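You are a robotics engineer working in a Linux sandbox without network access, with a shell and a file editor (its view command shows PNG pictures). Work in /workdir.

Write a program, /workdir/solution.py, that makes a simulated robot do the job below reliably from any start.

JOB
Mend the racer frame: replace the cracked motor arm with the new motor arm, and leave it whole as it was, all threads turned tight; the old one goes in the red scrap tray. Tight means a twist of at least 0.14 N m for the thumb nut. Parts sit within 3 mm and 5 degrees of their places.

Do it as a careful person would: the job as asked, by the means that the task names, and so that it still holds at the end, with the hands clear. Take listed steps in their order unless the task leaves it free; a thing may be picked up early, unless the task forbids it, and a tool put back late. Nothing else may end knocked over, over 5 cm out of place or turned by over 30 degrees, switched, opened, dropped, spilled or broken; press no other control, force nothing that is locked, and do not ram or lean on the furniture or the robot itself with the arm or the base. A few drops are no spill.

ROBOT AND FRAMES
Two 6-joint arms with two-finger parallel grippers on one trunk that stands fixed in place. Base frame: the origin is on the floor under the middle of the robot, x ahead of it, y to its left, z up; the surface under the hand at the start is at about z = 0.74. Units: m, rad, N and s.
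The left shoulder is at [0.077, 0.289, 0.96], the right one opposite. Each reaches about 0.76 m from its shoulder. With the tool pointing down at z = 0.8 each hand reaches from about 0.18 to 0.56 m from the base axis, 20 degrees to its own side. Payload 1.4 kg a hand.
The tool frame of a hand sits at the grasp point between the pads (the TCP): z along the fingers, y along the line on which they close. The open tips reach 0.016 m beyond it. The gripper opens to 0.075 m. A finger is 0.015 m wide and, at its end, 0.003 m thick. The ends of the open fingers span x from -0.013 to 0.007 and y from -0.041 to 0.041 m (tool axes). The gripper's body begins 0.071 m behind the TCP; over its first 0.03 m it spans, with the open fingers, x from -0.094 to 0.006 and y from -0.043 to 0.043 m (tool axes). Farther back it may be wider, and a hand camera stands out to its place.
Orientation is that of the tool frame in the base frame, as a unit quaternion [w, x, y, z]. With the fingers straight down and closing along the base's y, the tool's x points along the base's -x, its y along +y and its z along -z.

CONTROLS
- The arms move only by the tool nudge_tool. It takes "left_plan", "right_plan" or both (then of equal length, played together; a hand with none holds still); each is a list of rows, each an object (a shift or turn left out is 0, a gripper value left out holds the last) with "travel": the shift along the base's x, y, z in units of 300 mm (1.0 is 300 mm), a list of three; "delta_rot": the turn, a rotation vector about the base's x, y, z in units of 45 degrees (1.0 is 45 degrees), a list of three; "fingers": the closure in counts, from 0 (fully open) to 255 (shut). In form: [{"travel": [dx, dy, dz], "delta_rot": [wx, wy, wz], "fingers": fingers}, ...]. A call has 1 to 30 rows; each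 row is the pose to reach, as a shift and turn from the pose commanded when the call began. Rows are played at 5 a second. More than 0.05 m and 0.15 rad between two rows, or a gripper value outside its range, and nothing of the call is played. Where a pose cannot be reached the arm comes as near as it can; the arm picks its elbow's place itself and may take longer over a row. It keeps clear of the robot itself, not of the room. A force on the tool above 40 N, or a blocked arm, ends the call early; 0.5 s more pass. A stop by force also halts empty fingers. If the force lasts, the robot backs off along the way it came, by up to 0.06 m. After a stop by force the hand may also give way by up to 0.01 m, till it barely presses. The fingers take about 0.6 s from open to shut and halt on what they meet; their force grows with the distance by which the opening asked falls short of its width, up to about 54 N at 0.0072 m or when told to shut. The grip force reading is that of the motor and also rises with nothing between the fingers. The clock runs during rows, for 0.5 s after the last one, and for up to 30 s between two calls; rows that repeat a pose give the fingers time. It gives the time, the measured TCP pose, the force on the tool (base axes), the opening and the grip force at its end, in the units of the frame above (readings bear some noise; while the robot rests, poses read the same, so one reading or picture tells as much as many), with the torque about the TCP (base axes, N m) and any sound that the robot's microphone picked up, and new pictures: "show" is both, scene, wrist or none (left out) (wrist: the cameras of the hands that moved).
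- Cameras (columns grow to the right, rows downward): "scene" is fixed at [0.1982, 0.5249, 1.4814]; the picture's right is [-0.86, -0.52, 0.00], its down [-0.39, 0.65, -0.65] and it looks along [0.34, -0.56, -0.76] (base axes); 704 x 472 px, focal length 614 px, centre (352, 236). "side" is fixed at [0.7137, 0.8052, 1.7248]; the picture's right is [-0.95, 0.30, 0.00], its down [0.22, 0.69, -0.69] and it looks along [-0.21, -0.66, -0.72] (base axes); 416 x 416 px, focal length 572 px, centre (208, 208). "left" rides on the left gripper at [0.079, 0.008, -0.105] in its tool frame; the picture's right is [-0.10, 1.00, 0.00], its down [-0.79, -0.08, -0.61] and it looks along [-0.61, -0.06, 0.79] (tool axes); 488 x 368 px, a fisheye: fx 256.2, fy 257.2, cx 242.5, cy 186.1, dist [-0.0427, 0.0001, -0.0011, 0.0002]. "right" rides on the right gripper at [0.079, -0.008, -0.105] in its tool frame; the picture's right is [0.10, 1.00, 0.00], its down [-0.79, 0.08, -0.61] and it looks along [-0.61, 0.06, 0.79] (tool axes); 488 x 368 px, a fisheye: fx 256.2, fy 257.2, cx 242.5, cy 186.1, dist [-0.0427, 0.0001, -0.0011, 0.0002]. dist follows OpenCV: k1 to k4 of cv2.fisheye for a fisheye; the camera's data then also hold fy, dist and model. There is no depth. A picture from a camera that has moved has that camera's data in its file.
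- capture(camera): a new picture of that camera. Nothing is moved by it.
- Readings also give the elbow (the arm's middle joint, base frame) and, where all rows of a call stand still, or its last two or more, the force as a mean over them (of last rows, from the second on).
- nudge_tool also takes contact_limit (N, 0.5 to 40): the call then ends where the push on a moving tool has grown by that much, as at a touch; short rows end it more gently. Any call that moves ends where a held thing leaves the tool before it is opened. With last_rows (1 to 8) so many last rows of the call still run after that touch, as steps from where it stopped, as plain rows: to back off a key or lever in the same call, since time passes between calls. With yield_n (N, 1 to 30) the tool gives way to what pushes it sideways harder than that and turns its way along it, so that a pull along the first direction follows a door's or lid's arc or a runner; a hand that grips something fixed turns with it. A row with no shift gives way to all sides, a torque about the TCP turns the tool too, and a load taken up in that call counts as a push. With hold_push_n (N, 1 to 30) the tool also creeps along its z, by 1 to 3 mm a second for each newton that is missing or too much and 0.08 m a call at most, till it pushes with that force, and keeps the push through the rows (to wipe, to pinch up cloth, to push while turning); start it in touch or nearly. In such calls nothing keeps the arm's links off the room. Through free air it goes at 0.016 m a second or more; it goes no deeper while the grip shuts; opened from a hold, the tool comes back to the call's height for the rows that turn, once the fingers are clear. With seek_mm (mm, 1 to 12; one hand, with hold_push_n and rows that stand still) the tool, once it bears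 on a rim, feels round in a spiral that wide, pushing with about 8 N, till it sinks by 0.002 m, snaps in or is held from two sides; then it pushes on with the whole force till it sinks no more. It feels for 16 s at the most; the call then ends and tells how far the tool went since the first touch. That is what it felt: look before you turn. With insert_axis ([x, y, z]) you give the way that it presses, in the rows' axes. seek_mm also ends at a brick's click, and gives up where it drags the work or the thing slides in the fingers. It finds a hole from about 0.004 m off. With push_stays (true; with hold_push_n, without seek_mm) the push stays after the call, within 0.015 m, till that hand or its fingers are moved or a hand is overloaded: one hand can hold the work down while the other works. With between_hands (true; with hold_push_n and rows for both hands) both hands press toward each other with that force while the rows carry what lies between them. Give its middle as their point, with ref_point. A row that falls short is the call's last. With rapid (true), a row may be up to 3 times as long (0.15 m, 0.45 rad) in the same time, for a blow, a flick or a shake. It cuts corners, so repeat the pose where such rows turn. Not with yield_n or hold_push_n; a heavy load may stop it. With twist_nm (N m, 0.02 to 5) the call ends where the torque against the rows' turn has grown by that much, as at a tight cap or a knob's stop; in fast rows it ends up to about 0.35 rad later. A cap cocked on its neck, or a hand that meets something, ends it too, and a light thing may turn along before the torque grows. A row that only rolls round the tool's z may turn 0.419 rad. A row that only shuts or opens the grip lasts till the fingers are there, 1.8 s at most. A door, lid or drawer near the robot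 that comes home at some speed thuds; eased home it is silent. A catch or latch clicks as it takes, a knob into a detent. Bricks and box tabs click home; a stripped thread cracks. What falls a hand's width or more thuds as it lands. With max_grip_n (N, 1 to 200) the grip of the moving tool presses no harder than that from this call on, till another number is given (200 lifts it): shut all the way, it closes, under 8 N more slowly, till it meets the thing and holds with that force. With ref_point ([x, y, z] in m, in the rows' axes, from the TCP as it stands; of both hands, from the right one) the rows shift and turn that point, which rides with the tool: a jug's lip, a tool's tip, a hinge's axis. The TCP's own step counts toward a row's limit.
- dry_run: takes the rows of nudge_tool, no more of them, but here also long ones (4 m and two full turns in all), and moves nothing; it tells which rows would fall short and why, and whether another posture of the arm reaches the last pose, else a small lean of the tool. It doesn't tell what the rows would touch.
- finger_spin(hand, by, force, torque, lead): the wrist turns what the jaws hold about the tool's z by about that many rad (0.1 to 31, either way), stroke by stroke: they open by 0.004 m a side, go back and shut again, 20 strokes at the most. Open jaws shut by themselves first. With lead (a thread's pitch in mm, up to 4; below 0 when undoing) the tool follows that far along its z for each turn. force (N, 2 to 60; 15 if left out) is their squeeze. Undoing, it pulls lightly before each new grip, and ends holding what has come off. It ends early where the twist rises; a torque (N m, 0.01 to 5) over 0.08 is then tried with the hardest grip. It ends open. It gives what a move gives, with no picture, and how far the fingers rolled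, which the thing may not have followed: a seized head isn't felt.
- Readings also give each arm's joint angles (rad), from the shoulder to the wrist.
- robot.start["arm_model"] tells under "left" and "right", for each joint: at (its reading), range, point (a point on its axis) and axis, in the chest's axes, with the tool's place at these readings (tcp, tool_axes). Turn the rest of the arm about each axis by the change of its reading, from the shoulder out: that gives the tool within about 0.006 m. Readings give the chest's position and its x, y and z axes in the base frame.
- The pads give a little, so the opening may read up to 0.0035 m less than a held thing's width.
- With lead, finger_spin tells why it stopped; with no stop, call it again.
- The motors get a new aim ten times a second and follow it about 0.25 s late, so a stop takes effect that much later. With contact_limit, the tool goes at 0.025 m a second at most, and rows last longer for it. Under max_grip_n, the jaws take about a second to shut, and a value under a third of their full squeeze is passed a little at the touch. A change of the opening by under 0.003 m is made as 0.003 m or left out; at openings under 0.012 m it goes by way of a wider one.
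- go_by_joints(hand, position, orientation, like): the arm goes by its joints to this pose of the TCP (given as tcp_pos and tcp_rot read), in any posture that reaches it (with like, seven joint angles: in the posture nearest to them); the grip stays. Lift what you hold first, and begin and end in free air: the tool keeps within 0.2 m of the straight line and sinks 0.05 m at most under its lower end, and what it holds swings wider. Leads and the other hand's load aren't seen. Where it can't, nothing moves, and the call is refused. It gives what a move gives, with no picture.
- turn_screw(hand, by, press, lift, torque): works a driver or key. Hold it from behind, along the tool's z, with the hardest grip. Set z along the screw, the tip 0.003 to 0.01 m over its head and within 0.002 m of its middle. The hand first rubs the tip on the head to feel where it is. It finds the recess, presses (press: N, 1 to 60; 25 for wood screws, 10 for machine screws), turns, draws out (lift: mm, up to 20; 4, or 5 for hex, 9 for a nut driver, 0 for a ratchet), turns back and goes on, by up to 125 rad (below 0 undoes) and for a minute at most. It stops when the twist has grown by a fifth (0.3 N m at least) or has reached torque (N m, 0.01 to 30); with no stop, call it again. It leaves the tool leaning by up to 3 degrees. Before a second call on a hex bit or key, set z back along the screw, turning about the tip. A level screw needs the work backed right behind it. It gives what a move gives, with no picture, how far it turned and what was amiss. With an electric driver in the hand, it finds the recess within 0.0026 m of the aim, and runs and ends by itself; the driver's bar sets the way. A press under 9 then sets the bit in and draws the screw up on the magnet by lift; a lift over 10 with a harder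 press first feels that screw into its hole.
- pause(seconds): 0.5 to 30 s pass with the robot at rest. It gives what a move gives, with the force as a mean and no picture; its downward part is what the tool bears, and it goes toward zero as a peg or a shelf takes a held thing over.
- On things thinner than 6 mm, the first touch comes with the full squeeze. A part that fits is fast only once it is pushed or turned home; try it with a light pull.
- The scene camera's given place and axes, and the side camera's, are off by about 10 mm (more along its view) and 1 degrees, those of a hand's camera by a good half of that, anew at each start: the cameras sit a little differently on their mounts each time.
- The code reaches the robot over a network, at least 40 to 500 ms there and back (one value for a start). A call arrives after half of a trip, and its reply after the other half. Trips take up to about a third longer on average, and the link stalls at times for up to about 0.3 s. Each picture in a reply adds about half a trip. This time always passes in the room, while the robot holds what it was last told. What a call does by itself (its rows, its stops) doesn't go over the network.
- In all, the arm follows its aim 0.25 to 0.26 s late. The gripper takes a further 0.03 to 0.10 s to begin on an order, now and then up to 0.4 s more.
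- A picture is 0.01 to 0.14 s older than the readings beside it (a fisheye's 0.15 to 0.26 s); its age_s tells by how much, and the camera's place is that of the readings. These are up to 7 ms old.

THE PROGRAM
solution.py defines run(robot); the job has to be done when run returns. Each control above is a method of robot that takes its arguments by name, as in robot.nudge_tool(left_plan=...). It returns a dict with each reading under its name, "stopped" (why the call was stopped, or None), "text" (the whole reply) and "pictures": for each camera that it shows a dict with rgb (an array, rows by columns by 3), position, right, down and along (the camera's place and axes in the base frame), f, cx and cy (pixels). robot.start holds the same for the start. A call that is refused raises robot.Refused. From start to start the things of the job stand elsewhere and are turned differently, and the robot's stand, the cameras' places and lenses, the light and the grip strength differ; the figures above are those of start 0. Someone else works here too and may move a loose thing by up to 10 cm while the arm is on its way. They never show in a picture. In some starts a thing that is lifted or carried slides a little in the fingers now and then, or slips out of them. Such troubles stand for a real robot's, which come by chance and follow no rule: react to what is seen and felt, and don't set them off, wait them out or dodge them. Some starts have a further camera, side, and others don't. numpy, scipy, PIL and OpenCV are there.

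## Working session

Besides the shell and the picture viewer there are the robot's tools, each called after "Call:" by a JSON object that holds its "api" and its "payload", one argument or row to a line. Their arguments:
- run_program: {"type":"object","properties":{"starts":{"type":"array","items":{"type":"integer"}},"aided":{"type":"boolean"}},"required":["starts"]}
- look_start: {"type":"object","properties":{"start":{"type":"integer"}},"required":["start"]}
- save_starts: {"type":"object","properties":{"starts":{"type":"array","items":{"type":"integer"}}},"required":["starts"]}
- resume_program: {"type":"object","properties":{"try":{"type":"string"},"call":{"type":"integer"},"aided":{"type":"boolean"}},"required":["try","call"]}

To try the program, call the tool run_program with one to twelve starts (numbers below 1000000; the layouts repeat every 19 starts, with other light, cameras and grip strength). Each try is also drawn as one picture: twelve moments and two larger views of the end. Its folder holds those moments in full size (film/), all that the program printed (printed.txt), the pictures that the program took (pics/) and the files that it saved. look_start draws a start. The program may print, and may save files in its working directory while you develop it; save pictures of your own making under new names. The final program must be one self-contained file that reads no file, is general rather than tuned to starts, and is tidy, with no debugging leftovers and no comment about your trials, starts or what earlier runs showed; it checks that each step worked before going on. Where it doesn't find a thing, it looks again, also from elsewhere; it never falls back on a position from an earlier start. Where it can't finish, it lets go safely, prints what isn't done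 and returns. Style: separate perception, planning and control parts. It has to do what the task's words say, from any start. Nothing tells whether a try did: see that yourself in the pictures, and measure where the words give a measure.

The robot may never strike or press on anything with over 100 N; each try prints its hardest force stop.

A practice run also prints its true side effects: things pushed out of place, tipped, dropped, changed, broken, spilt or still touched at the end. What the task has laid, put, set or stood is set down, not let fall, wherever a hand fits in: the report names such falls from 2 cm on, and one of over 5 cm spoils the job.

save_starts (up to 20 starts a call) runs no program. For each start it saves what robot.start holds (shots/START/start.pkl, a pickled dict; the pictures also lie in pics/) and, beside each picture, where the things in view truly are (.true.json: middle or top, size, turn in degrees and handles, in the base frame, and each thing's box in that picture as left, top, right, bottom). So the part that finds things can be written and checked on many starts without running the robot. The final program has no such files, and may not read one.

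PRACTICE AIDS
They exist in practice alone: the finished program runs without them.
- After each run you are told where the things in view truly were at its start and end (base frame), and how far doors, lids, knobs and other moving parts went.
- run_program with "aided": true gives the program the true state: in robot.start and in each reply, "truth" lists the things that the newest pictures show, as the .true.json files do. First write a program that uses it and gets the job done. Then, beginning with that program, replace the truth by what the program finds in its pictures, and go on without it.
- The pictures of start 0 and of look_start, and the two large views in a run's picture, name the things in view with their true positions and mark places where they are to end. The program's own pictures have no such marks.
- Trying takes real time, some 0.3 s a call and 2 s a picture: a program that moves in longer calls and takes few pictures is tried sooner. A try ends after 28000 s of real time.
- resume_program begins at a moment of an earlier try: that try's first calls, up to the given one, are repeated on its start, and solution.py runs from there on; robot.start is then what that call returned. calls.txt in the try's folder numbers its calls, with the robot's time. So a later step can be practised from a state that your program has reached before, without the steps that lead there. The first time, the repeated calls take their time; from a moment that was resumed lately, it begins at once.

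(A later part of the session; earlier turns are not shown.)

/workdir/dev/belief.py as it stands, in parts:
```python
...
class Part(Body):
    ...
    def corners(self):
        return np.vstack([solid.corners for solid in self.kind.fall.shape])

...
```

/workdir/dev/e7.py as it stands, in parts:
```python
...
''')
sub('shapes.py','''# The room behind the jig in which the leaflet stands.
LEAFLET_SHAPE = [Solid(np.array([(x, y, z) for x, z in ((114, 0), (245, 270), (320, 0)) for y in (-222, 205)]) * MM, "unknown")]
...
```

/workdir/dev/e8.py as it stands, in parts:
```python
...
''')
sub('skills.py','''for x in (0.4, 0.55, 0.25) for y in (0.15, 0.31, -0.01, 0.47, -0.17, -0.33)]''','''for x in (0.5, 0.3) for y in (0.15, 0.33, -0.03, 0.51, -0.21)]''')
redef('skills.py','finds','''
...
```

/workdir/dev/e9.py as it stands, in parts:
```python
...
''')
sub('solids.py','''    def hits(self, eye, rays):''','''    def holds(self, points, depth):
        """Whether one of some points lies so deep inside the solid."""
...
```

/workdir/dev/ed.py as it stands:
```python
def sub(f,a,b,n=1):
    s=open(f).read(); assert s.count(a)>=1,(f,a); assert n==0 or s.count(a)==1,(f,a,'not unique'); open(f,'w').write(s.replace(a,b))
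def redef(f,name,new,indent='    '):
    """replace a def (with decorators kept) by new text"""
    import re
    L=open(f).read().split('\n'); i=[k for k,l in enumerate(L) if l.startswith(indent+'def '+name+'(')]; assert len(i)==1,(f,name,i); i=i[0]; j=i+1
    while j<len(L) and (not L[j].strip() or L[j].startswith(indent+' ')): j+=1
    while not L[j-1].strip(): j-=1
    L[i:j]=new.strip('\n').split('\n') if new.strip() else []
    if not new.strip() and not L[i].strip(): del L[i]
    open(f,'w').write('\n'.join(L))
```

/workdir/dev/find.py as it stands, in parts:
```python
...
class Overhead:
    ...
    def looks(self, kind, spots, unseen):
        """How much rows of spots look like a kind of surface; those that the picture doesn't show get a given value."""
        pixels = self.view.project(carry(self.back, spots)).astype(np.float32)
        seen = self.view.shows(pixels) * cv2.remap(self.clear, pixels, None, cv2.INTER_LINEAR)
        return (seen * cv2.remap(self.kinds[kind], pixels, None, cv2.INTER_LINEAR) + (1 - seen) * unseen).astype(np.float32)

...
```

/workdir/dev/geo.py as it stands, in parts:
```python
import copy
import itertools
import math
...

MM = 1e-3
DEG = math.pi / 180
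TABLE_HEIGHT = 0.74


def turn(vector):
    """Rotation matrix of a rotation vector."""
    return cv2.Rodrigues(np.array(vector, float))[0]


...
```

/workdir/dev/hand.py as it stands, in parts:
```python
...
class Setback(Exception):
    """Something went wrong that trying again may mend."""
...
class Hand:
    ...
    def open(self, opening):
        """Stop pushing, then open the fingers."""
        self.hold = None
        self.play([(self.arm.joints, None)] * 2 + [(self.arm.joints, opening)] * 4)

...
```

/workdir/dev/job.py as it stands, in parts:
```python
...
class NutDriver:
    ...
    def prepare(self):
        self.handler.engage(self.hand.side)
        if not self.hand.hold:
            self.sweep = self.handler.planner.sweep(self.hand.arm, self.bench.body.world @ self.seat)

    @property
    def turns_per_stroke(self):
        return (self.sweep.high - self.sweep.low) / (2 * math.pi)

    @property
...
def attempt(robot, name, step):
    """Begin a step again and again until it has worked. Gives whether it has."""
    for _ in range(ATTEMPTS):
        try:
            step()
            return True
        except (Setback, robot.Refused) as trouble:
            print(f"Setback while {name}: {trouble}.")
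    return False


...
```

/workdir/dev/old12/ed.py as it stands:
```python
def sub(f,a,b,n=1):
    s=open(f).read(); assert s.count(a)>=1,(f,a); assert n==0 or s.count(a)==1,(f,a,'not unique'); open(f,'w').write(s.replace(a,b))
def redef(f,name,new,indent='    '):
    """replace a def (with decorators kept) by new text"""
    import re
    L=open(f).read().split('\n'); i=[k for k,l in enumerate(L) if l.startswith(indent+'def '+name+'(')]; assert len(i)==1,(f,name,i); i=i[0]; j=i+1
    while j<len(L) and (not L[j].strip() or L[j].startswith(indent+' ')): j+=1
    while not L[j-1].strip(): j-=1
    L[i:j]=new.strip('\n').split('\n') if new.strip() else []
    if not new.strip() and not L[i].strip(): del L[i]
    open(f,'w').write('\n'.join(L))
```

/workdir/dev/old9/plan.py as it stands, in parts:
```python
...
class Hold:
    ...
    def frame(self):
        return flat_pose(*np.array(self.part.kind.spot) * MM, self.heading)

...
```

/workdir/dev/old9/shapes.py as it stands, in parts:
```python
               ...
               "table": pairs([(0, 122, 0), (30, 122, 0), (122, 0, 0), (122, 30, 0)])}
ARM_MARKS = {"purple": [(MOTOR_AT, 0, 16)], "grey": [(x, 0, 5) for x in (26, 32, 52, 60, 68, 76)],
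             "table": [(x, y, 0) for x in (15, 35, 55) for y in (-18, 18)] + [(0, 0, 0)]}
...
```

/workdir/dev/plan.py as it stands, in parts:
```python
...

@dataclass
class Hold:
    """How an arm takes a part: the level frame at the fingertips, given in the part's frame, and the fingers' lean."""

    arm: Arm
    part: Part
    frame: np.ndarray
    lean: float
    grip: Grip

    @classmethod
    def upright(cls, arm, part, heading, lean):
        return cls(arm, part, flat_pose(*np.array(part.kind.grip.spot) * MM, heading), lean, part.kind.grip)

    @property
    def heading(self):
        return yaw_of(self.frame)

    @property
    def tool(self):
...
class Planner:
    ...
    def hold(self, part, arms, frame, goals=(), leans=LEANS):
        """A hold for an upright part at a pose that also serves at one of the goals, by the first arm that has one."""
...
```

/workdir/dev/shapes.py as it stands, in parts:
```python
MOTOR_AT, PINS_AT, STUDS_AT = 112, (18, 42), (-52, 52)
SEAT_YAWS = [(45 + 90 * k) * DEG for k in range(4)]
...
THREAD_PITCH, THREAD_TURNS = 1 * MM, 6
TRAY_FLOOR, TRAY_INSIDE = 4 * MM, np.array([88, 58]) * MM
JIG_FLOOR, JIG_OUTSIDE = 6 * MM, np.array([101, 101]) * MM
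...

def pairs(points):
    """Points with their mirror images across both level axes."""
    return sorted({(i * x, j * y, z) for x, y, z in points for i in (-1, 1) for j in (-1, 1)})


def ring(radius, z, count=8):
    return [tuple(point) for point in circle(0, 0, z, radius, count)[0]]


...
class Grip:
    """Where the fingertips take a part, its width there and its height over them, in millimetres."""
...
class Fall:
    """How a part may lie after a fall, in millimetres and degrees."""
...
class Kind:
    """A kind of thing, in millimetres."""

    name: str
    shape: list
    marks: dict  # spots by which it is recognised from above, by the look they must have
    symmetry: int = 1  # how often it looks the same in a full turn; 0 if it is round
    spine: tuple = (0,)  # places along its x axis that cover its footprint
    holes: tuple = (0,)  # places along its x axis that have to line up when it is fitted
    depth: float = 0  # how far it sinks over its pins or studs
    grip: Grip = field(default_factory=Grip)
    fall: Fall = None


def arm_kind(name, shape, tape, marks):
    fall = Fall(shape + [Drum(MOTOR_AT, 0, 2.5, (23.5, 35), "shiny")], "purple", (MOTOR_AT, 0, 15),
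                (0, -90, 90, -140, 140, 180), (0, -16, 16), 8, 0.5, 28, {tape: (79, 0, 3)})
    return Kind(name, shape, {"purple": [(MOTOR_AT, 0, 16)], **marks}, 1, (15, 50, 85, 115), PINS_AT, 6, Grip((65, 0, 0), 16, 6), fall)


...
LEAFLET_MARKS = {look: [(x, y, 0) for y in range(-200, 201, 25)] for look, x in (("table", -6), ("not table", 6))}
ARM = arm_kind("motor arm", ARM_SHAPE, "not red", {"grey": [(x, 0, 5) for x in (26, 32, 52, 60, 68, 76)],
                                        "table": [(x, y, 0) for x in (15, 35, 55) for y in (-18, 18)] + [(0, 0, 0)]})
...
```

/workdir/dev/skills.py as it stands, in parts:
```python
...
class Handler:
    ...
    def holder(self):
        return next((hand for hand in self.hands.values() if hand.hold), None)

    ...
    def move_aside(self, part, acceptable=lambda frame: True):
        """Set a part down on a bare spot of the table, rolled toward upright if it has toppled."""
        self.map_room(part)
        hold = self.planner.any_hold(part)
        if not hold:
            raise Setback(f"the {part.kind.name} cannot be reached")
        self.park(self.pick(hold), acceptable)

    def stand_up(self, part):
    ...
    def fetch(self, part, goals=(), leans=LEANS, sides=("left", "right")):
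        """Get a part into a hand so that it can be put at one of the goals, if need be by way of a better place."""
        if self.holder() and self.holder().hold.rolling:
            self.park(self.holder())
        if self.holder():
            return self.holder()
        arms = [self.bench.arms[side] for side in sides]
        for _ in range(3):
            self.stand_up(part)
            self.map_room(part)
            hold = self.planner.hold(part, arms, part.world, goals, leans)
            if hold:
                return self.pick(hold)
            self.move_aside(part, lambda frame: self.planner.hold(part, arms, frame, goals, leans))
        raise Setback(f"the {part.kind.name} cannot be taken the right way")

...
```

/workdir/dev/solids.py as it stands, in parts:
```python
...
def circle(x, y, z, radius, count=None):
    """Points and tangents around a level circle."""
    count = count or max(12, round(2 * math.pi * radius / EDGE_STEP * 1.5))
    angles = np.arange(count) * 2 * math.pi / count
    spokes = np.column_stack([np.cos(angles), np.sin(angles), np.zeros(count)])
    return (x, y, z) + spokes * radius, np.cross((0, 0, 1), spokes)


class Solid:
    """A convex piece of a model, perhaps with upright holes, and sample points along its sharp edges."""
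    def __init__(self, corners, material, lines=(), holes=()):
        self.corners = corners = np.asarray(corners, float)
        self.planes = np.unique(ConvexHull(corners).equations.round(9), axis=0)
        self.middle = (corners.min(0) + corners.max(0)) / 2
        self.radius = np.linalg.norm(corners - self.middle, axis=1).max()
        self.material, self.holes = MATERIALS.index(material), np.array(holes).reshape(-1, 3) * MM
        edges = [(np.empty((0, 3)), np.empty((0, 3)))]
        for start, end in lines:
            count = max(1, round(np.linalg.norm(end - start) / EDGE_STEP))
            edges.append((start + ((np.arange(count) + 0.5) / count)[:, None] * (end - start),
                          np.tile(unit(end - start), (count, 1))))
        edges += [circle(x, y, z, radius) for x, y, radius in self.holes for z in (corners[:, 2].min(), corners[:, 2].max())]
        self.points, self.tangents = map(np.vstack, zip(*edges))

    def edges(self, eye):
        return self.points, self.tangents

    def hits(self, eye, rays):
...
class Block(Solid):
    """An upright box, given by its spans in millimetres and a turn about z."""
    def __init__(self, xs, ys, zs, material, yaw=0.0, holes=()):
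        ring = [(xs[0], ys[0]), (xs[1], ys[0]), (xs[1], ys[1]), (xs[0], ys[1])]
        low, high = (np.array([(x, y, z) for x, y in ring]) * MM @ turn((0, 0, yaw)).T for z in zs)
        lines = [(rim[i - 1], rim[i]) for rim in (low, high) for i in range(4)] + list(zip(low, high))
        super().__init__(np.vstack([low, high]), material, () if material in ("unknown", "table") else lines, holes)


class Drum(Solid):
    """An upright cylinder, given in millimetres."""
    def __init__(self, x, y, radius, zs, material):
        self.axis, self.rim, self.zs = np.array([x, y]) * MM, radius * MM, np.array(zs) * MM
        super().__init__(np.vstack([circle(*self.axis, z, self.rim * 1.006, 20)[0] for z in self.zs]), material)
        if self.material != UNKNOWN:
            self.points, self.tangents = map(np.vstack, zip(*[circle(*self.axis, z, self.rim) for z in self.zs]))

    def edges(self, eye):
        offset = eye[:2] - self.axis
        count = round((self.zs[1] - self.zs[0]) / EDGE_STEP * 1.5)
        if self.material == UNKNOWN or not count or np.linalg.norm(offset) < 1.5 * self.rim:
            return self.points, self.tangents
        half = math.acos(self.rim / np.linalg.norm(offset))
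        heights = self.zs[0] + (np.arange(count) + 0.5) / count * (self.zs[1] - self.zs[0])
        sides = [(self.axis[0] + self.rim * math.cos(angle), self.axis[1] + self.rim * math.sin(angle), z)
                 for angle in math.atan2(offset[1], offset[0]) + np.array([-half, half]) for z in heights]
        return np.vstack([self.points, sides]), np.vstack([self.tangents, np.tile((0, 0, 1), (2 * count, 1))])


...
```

```bash
cd /workdir/dev; python3 - <<'E'
from ed import *
sub('plan.py','''    lean: float
    grip: Grip

    @classmethod''','''    lean: float
    grip: Grip
    passing: bool = False  # only meant to move the part to a better place

    @classmethod''')
sub('skills.py','''            raise Setback(f"the {part.kind.name} cannot be reached")
''','''            raise Setback(f"the {part.kind.name} cannot be reached")
        hold.passing = True
''')
sub('skills.py','self.holder().hold.rolling:','self.holder().hold.passing:')
sub('job.py','''self.bench.body.world @ self.seat)

    @property
    def turns_per_stroke''','''self.bench.body.world @ self.seat)
        if self.turns_per_stroke < 0.05:
            raise Setback("the hand cannot turn about the stud")

    @property
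    def turns_per_stroke''')
sub('job.py','except (Setback, robot.Refused) as trouble:','except (Setback, robot.Refused, ValueError, cv2.error) as trouble:')
E
for f in geo cam kin solids shapes belief fit find lying arm bench plan hand skills job; do awk -v f=$f 'length>120{print f":"NR": "$0}' $f.py; done
```

```text
solids:39:         edges += [circle(x, y, z, radius) for x, y, radius in self.holes for z in (corners[:, 2].min(), corners[:, 2].max())]
shapes:13: JIG_SHAPE = [Block((-101.2, 101.2), (-101.2, 101.2), (3.9, 4), "metal"), Block((-36, 36), (-27, 27), (4, 20.5), "unknown"),
shapes:18:               *(Drum(r * math.cos(yaw), r * math.sin(yaw), 1.45, (29, 29.1), "metal") for yaw in SEAT_YAWS for r in PINS_AT),
shapes:25: CRACKED_SHAPE = ARM_SHAPE + [Block((47, 69), (-9, 9), (-1, 7), "unknown"), Block((69, 89.6), (-8.5, 8.5), (-0.5, 6.5), "red")]
shapes:33: LEAFLET_SHAPE = [Solid(np.array([(x, y, z) for x, z in ((-3, 0), (128, 270), (200, 0)) for y in (-230, 230)]) * MM, "unknown")]
shapes:55:             lines = [(low[1], high[1]), (low[3], high[3])] + ([(low[0], low[1]), (low[0], low[3])] if low is rings[0] else [])
shapes:116:     return Kind(name, shape, {"purple": [(MOTOR_AT, 0, 16)], **marks}, 1, (15, 50, 85, 115), PINS_AT, 6, Grip((65, 0, 0), 16, 6), fall)
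shapes:126: CRACKED = arm_kind("cracked motor arm", CRACKED_SHAPE, "red", {"grey": [(x, 0, 5) for x in (20, 26, 32, 38)], "red": [(75, 0, 6), (83, 0, 6)]})
shapes:133:            grip=Grip((0, 0, 4), 21, 12), fall=Fall(LOOSE_NUT_SHAPE, "edgy", (0, 0, 9), (0, 54, 90, 180), (0,), 20, 0.3, 21, {"not green": (0, 0, 9), "not red": (0, 0, 9)}))
shapes:138:            {"teal": pairs([(0, 23, 30), (22, 23, 30), (45, 23, 30), (46, 0, 30)]), "not teal": pairs([(62, 15, 30), (30, 40, 30)])}, 2)
fit:55:         grid = np.stack(np.meshgrid(*(np.arange(-n, n + 1) * SEARCH_SIGMAS / max(n, 1) for n in counts)), -1).reshape(-1, 3)
fit:92:             self.agreeing, self.expected = (np.bincount(outline.owner, counted, len(self.group)) for counted in (agree, None))
find:42:         hits = first_hits([body.shape for body in bodies], [self.back @ body.world for body in bodies], self.view.rays(coarse.reshape(-1, 2)))
find:43:         return [cv2.resize(hit.reshape(coarse.shape[:2]).astype(np.float32), size, interpolation=cv2.INTER_NEAREST) for hit in hits]
find:49:         return (seen * cv2.remap(self.kinds[kind], pixels, None, cv2.INTER_LINEAR) + (1 - seen) * unseen).astype(np.float32)
find:52:         return self.looks(kind, np.stack(np.meshgrid(xs, ys, TABLE_HEIGHT + height, indexing="ij"), -1)[:, :, 0], unseen)
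find:67:                 score *= sum(layers[kind, spot[2]][i:i + len(xs), j:j + len(ys)] for spot, (i, j, _) in zip(spots, cells)) / len(spots)
lying:33:         """The picture's edge field without the outlines of known things; if wary, also without their slots and grooves."""
lying:54:         points, tangents = (np.vstack(part)[::blur] for part in zip(*(solid.edges(inverse(near)[:3, 3]) for solid in shape)))
lying:63:         return (across.real @ grain[..., 0] + across.imag @ grain[..., 1]) / math.sqrt(np.abs(across).sum() * 100 / blur)
lying:67:     """The height over the table of the topmost thing at each of some spots; some things may be taken as moved to other poses."""
lying:81:         self.corners = np.vstack([solid.corners[::2] if len(solid.corners) > 8 else solid.points[::3] for solid in kind.fall.shape if len(solid.points)])
lying:104:         score = np.dstack([np.mean([np.sqrt(glimpse.layer(self.fall.look, xs, ys, height, 0.05)) for glimpse in self.glimpses], 0)
lying:120:                 yield pose(rotation=Rotation.from_euler("xyz", (roll, pitch, yaw), degrees=True).as_matrix()) @ pose(-self.core)
lying:123:         return np.mean([glimpse.likeness(self.fall.shape, frame, trials, blur) for glimpse in self.glimpses], 0) - self.oddness(trials)
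lying:130:         """Climb from a pose to a better one: each round of chance trials is spread like the best of the round before."""
lying:136:             moves[:, :3, 3], moves[:, :3, :3] = steps[:, :3], Rotation.from_rotvec(steps[:, 3:] / (12 * MM, lever, lever)).as_matrix()
lying:164:         looks = [np.mean([glimpse.looks(look, carry(frame, np.array(spot) * MM)[None, None], 0.5) for glimpse in self.glimpses])
lying:173:             found += [self.best_of(pose(places.mean(0)) @ posture, shifts @ posture, blur) for posture in self.postures()]
bench:10:                         Body(belief, frame=view.reported, covariance=spread((9, 9, 17), 1.2)) for name, view in self.views.items()}
bench:77:         marks = {look: spots for look, spots in RACER_MARKS.items() if look != "green" or self.plate.parent is self.body}
bench:78:         _, frame = self.overhead(name).locate(marks, centre[:2, 3] + [[-0.11], [0.11]], yaw_of(centre) + np.arange(-15, 16, 3) * DEG)
bench:90:                 scores[k] = max(scores[k], overhead.layer("red", [x - CELL, x, x + CELL], [y - CELL, y, y + CELL], z - TABLE_HEIGHT, 0).mean())
bench:104:         return sighting.confirm(least=60) and not (target in self.racer[2:] and sighting.misses(target) and not target.askew)
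bench:133:         """What a picture shows while a hand lifts a part off the racer: its height on the racer, and the racer's over the jig."""
bench:166:         score, frame = max((self.overhead(name).locate(LEAFLET_MARKS, area, np.arange(-24, 25, 2) * DEG) for name in self.fixed_cameras),
bench:179:         return Glimpse(self.views[name], self.cameras[name].world, self.tables[name], self.things, self.covers(name), sought.kind)
bench:190:         part.put(flat_pose(*carry(frame, core)[:2], TABLE_HEIGHT, yaw_of(frame)) @ pose((-core[0], 0, 0)), flat_spread(3, 3))
bench:191:         part.state = raised(part.state, TRAY_FLOOR * self.in_tray(part) + JIG_FLOOR * part.within(self.jig, JIG_OUTSIDE))
bench:199:         if not part.toppled and carry(frame, core)[2] > TABLE_HEIGHT + 0.025 and part.within(self.jig, 1.3 * JIG_OUTSIDE):
plan:13: HAND_CORNERS = np.vstack([np.array([(x, side * y, -71) for x, y in ((-94, 43), (-44, 43), (6, 62)) for side in (-1, 0, 1)]) * MM,
plan:14:                           HAND_EYE + np.array([(x, y, z) for x in (-20, 20) for y in (-28, 0, 28) for z in (-20, 20)]) * MM])
plan:54:         """Poses in which the hand, heading along x, can bring the part down on a level surface; the most upright first."""
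plan:62:         """Points of the hand and of its camera's line of sight that come close to the table, with the part at a pose."""
plan:69:     """Holds for a toppled part: across its round core, which a change of the fingers' lean rolls, or upside down by its bar."""
plan:166:             return max(tilt_of(hold.lies()[0]), 12 * DEG) + 0.2 * abs(hold.lean) + 0.5 * tilt_of(part.world @ hold.frame)
hand:66:             if self.hold and (self.arm.opening < 0.6 * self.hold.grip.width * MM or "left the tool" in self.reply["text"]):
skills:110:         """Measure a thing in the hand's newest picture or a second one; if it has left its place, find it and start over."""
skills:232:         """Open the fingers and rise. The part is then expected at a pose in the room or in its parent, unless it may roll."""
skills:278:         """Line the held part up over a seat on the racer, and lower it as far as it goes. Gives what is left of the way."""
job:43:         return flat_pose(*carry(self.nut.world, np.array(NUT.grip.spot) * MM + (0, 0, rise)), heading) @ grip_pose(self.sweep.lean)
job:71:             self.handler.take_hold(self.hand, Hold.upright(self.hand.arm, self.nut, heading - yaw_of(self.nut.world), self.sweep.lean))
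job:101:         """Rub the held nut over its stud and turn it. It has taken the thread if it stays in line against a sideways push."""
job:103:         seats = [self.seat @ flat_pose(0, 0, THREAD_TURNS * THREAD_PITCH, heading - hand.hold.heading - yaw_of(body.world))
job:194:         """Find the racer and its cracked arm, from further viewpoints if need be, and roughly the new arm and the tray."""
job:231:         places = [flat_pose(0, 0, TRAY_FLOOR, yaw * DEG) @ flat_pose(-70 * MM, 0, 0) for yaw in (0, 180, 15, -15, 195, 165)]
```

```bash
cd /workdir/dev; mkdir -p old13; cp geo.py cam.py kin.py solids.py shapes.py belief.py fit.py find.py lying.py arm.py bench.py plan.py hand.py skills.py job.py old13/; cat > e30.py <<'E'
from ed import *
import re
def banner(f,title):
    s=open(f).read(); open(f,'w').write('# '+'='*118+'\n# '+title+'\n# '+'='*118+'\n\n'+('\n' if s.startswith(('class','def')) else '')+s)
# ---- geo
sub('geo.py','import copy\n','''"""Mend the racer frame: replace its cracked motor arm with the new one, and lay the old one in the scrap tray.

The arms' readings are some millimetres and degrees off, so all fine work is steered by the hands' cameras.

Geometry    poses, and the arms' kinematics
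Perception  models of the things, fitted to the pictures in one joint estimate of arms, cameras and parts
Planning    holds, strokes, viewpoints and parking places that are within reach and clear of other things
Control     the hands' motions, picking and placing, working the thumb nuts, and the job's steps
"""
import copy
''')
sub('geo.py','MM = 1e-3\n','# '+'='*118+'\n# Geometry\n# '+'='*118+'\n\nMM = 1e-3\n')
sub('geo.py','''def turn(vector):''','''def metres(millimetres):
    return np.array(millimetres, float) * MM


def lattice(*axes):
    """All points with one coordinate from each axis, as a grid; an axis that is a single number adds no dimension."""
    return np.stack(np.meshgrid(*axes, indexing="ij"), -1).reshape(*(len(axis) for axis in axes if np.ndim(axis)), -1)


def turn(vector):''')
banner('cam.py','Perception'); banner('plan.py','Planning'); banner('hand.py','Control')
# ---- solids
sub('solids.py','''        edges += [circle(x, y, z, radius) for x, y, radius in self.holes for z in (corners[:, 2].min(), corners[:, 2].max())]
''','''        faces = corners[:, 2].min(), corners[:, 2].max()
        edges += [circle(x, y, z, radius) for x, y, radius in self.holes for z in faces]
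''')
sub('solids.py','np.array(holes).reshape(-1, 3) * MM','metres(holes).reshape(-1, 3)')
sub('solids.py','np.array([(x, y, z) for x, y in ring]) * MM @','metres([(x, y, z) for x, y in ring]) @')
sub('solids.py','np.array([x, y]) * MM, radius * MM, np.array(zs) * MM','metres((x, y)), radius * MM, metres(zs)')
sub('solids.py','''    def edges(self, eye):
        return self.points''','''    def edges(self, eye):
        """Points and tangents along the edges that may show to an eye."""
        return self.points''')
# ---- shapes
s=open('shapes.py').read()
a=s.index('TRAY_FLOOR, TRAY_INSIDE'); b=s.index('def pairs(')
s=s[:a]+'''TRAY_FLOOR, TRAY_INSIDE = 4 * MM, metres((88, 58))
JIG_FLOOR, JIG_OUTSIDE = 6 * MM, metres((101, 101))

# Models of the things, each in its own frame. Pieces of "unknown" material only hide what lies behind them.
TABLE_SHAPE = [Block((-1500, 1500), (-1500, 1500), (-20, 0), "table")]
BACKDROP_SHAPE = [Solid(lattice((-0.9, 0.9), (-0.9, 0.9), (0.3, 0.31)).reshape(-1, 3), "metal")]
JIG_SHAPE = [Block((-101.2, 101.2), (-101.2, 101.2), (3.9, 4), "metal"),  # its sides mirror the table, and don't show
             Block((-36, 36), (-27, 27), (4, 20.5), "unknown"),
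             *(Drum(x, y, 4, (4, 7), "unknown") for x, y in ((0, 85), (0, -85), (85, 0))),
             *(Drum(*polar(MOTOR_AT, yaw), 14.5, (4, 23), "unknown") for yaw in SEAT_YAWS)]
BODY_SHAPE = [Block((-65, 65), (-22, 22), (20.5, 23), "dark"),
              *(Block((0, 49), (-9, 9), (20.5, 23), "dark", yaw) for yaw in SEAT_YAWS),
              *(Drum(*polar(radius, yaw), 1.45, (29, 29.1), "metal") for yaw in SEAT_YAWS for radius in PINS_AT),
              *(Drum(x, 0, 5.9, (23, 28.9), "red") for x in STUDS_AT),
              *(Drum(x, 0, 2.4, (28.9, 39.2), "metal") for x in STUDS_AT)]
ARM_SHAPE = [Block((12, MOTOR_AT), (-8, 8), (0, 6), "dark", holes=[(x, 0, 2.9) for x in PINS_AT]),
             Drum(MOTOR_AT, 0, 15, (0, 6), "dark"), Drum(MOTOR_AT, 0, 13, (6, 9.3), "dark"),
             Drum(MOTOR_AT, 0, 14, (9.3, 20.3), "purple"), Drum(MOTOR_AT, 0, 12.5, (20.3, 23.5), "unknown"),
             Drum(MOTOR_AT, 0, 3, (23, 35), "unknown")]
CRACKED_SHAPE = [*ARM_SHAPE, Block((47, 69), (-9, 9), (-1, 7), "unknown"),
                 Block((69, 89.6), (-8.5, 8.5), (-0.5, 6.5), "red")]
PLATE_SHAPE = [Block((-65.2, 65.2), (-22, 22), (0, 3.3), "green", holes=[(x, 0, 3.55) for x in STUDS_AT]),
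               Block((-16, 16), (-15, 15), (3.3, 20), "green")]
NUT_SHAPE = [Drum(0, 0, 8, (0, 6.5), "unknown"), Drum(0, 0, 10.9, (6.5, 15.6), "shiny"),
             Drum(0, 0, 10.3, (15.6, 16.2), "shiny"), Drum(0, 0, 2.9, (16.1, 16.25), "black")]
# The nut as it shows from any side, with its hub and both ends of its hole.
LOOSE_NUT_SHAPE = [Drum(0, 0, 6.4, (0, 6.5), "shiny"), Drum(0, 0, 10.6, (6.5, 16), "shiny"),
                   Drum(0, 0, 2.9, (16, 16.1), "black"), Drum(0, 0, 2.9, (-0.1, 0), "black")]
LEAFLET_SHAPE = [Solid(metres([(x, y, z) for x, z in ((-3, 0), (128, 270), (200, 0)) for y in (-230, 230)]), "unknown")]
BOX_SHAPE = [Block((-54, 54), (-31.5, 31.5), (0, 32), "unknown")]
TRAY_SHAPE = [Block((-94, 94), (-64.5, 64.5), (0, 3.5), "red"),
              *(Block(xs, (-64.5, 64.5), (0, 28), "red") for xs in ((-94, -88), (88, 94))),
              *(Block((-94, 94), ys, (0, 28), "red") for ys in ((-64.5, -58), (58, 64.5)))]

# Cuts through a finger in the tool's frame, in millimetres: z, near x, far x, thickness.
FINGER_CUTS = [(16, 5.5, -5.3, 2.6), (5, 6, -15.5, 4.1), (-12, 6, -27.6, 7.1), (-46, 6, -64, 21.4)]


def finger_rings(opening, side, grow):
    """The four corners of each cut through one finger, grown by some millimetres."""
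    return [metres([(x, side * (opening / MM / 2 + y), z + grow) for x, y in
                    ((near + grow, -grow), (near + grow, thick + grow), (far - grow, 2.3), (far - grow, -grow))])
            for z, near, far, thick in FINGER_CUTS]


def finger_shapes(opening, exact=False):
    """Both fingers in the tool's frame: exact, or grown a little as a cover for what they hide."""
    solids = [Block((-96, 14), (-80, 80), (-80, -44), "unknown")]
    for side in (-1, 1):
        rings = finger_rings(opening, side, 0.0 if exact else 0.8)
        for low, high in zip(rings, rings[1:]):
            lines = [(low[1], high[1]), (low[3], high[3])]
            if low is rings[0]:
                lines += [(low[0], low[1]), (low[0], low[3])]
            solids.append(Solid(np.vstack([low, high]), "dark" if exact else "unknown", lines if exact else ()))
    return solids


'''+s[b:]
a=s.index('def arm_kind(')
s=s[:a]+'''def arm_kind(name, shape, middle_look, marks):
    """A kind of motor arm; the two differ in how the middle of the bar looks."""
    fall = Fall([*shape, Drum(MOTOR_AT, 0, 2.5, (23.5, 35), "shiny")], "purple", core=(MOTOR_AT, 0, 15),
                rolls=(0, -90, 90, -140, 140, 180), pitches=(0, -16, 16), yaw_step=8, sure=0.5, girth=28,
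                telltales={middle_look: (79, 0, 3)})
    return Kind(name, shape, {"purple": [(MOTOR_AT, 0, 16)], **marks}, spine=(15, 50, 85, 115), holes=PINS_AT, depth=6,
                grip=Grip((65, 0, 0), width=16, height=6), fall=fall)


RACER_MARKS = {"green": pairs([(0, 0, 49), (30, 0, 33), (30, 14, 33), (45, 17, 33), (60, 17, 33)]),
               "purple": pairs([(79, 79, 39)]),
               "grey": pairs([(35, 35, 29), (0, 50, 6), (25, 80, 6), (85, 30, 6)]),
               "table": pairs([(0, 122, 0), (30, 122, 0), (122, 0, 0), (122, 30, 0)])}
LEAFLET_MARKS = {look: [(x, y, 0) for y in range(-200, 201, 25)] for look, x in (("table", -6), ("not table", 6))}
ARM = arm_kind("motor arm", ARM_SHAPE, "not red",
               {"grey": [(x, 0, 5) for x in (26, 32, 52, 60, 68, 76)],
                "table": [(x, y, 0) for x in (15, 35, 55) for y in (-18, 18)] + [(0, 0, 0)]})
CRACKED = arm_kind("cracked motor arm", CRACKED_SHAPE, "red", {})
PLATE = Kind("clamp plate", PLATE_SHAPE, symmetry=2, spine=(-55, -20, 20, 55), holes=STUDS_AT, depth=10.5,
             grip=Grip((0, 0, 7), width=30, height=13),
             fall=Fall(PLATE_SHAPE, "green", core=(0, 0, 5), rolls=(0, -20, 20), pitches=(0, -15, 15), yaw_step=10,
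                       sure=0.5))
NUT = Kind("thumb nut", NUT_SHAPE, symmetry=0, grip=Grip((0, 0, 4), width=21, height=12),
           fall=Fall(LOOSE_NUT_SHAPE, "edgy", core=(0, 0, 9), rolls=(0, 54, 90, 180), pitches=(0,), yaw_step=20,
                     sure=0.3, girth=21, telltales={"not green": (0, 0, 9), "not red": (0, 0, 9)}))
TRAY = Kind("scrap tray", TRAY_SHAPE,
            {"red": pairs([(0, 0, 4), (40, 20, 4), (90, 0, 28), (90, 40, 28), (0, 60, 28), (70, 60, 28)]),
             "not red": pairs([(106, 0, 14), (106, 45, 14), (0, 77, 14), (70, 77, 14)])}, symmetry=2)
BOX = Kind("receiver box", BOX_SHAPE,
           {"teal": pairs([(0, 23, 30), (22, 23, 30), (45, 23, 30), (46, 0, 30)]),
            "not teal": pairs([(62, 15, 30), (30, 40, 30)])}, symmetry=2)


'''
a=s.index('def ring('); b=s.index('@dataclass\nclass Grip')
s=s[:a]+s[b:]
s='# The racer, in millimetres from its middle: four arms on two pins each, under a plate that two thumb nuts hold down.\n'+s
open('shapes.py','w').write(s)
sub('shapes.py','''    marks: dict  # spots by which it is recognised from above, by the look they must have''','''    marks: dict = None  # spots by which it is recognised from above, by the look they must have''')
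sub('shapes.py','''def arm_kind(name, shape, middle_look, marks):''','''def arm_kind(name, shape, middle_look, marks=None):''')
sub('shapes.py','''{"purple": [(MOTOR_AT, 0, 16)], **marks}, spine''','''marks, spine''')
sub('shapes.py','''               {"grey": [(x, 0, 5) for x in (26, 32, 52, 60, 68, 76)],''','''               {"purple": [(MOTOR_AT, 0, 16)], "grey": [(x, 0, 5) for x in (26, 32, 52, 60, 68, 76)],''')
sub('shapes.py','''CRACKED_SHAPE, "red", {})''','''CRACKED_SHAPE, "red")''')
sub('geo.py','''def turn(vector):''','''def polar(radius, angle):
    return radius * math.cos(angle), radius * math.sin(angle)


def turn(vector):''')
sub('solids.py','''[(self.axis[0] + self.rim * math.cos(angle), self.axis[1] + self.rim * math.sin(angle), z)
''','''[(*(self.axis + polar(self.rim, angle)), z)
''')
E
python3 e30.py; grep -n "marks\|\"black\"\|ring(" belief.py fit.py find.py lying.py arm.py bench.py plan.py hand.py skills.py job.py | cut -c1-170; grep -n "find_roughly" bench.py skills.py job.py
```

```text
find.py:30:            "black": cv2.dilate(ramp(shade - cv2.blur(shade, (11, 11)), -0.1, -0.35), wide),
find.py:54:    def locate(self, marks, area, yaws, allowed=lambda spots, yaw: True):
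find.py:55:        """The pose on the table at which a thing's marks fit best, and how well they do, from 0 to 1."""
find.py:56:        border = math.ceil(max(math.hypot(x, y) for spots in marks.values() for x, y, _ in spots) * MM / CELL)
find.py:59:                  for kind, spots in marks.items() for z in {spot[2] for spot in spots}}
find.py:65:            for kind, spots in marks.items():
bench.py:77:        marks = {look: spots for look, spots in RACER_MARKS.items() if look != "green" or self.plate.parent is self.body}
bench.py:78:        _, frame = self.overhead(name).locate(marks, centre[:2, 3] + [[-0.11], [0.11]], yaw_of(centre) + np.arange(-15, 16, 3) * DEG)
bench.py:154:        return self.overhead(name).locate(part.kind.marks, WORK_AREA, yaws, allowed)
bench.py:156:    def find_roughly(self, part, names, least):
bench.py:173:        self.box_fit = max(self.box_fit, self.find_roughly(self.box, self.fixed_cameras, 0.93 * self.box_fit))
skills.py:92:            if self.bench.find_roughly(tray, [hand.side, *self.bench.fixed_cameras], 0.25) > 0.25:
job.py:211:            bench.find_roughly(part, bench.fixed_cameras, 0.35)
```

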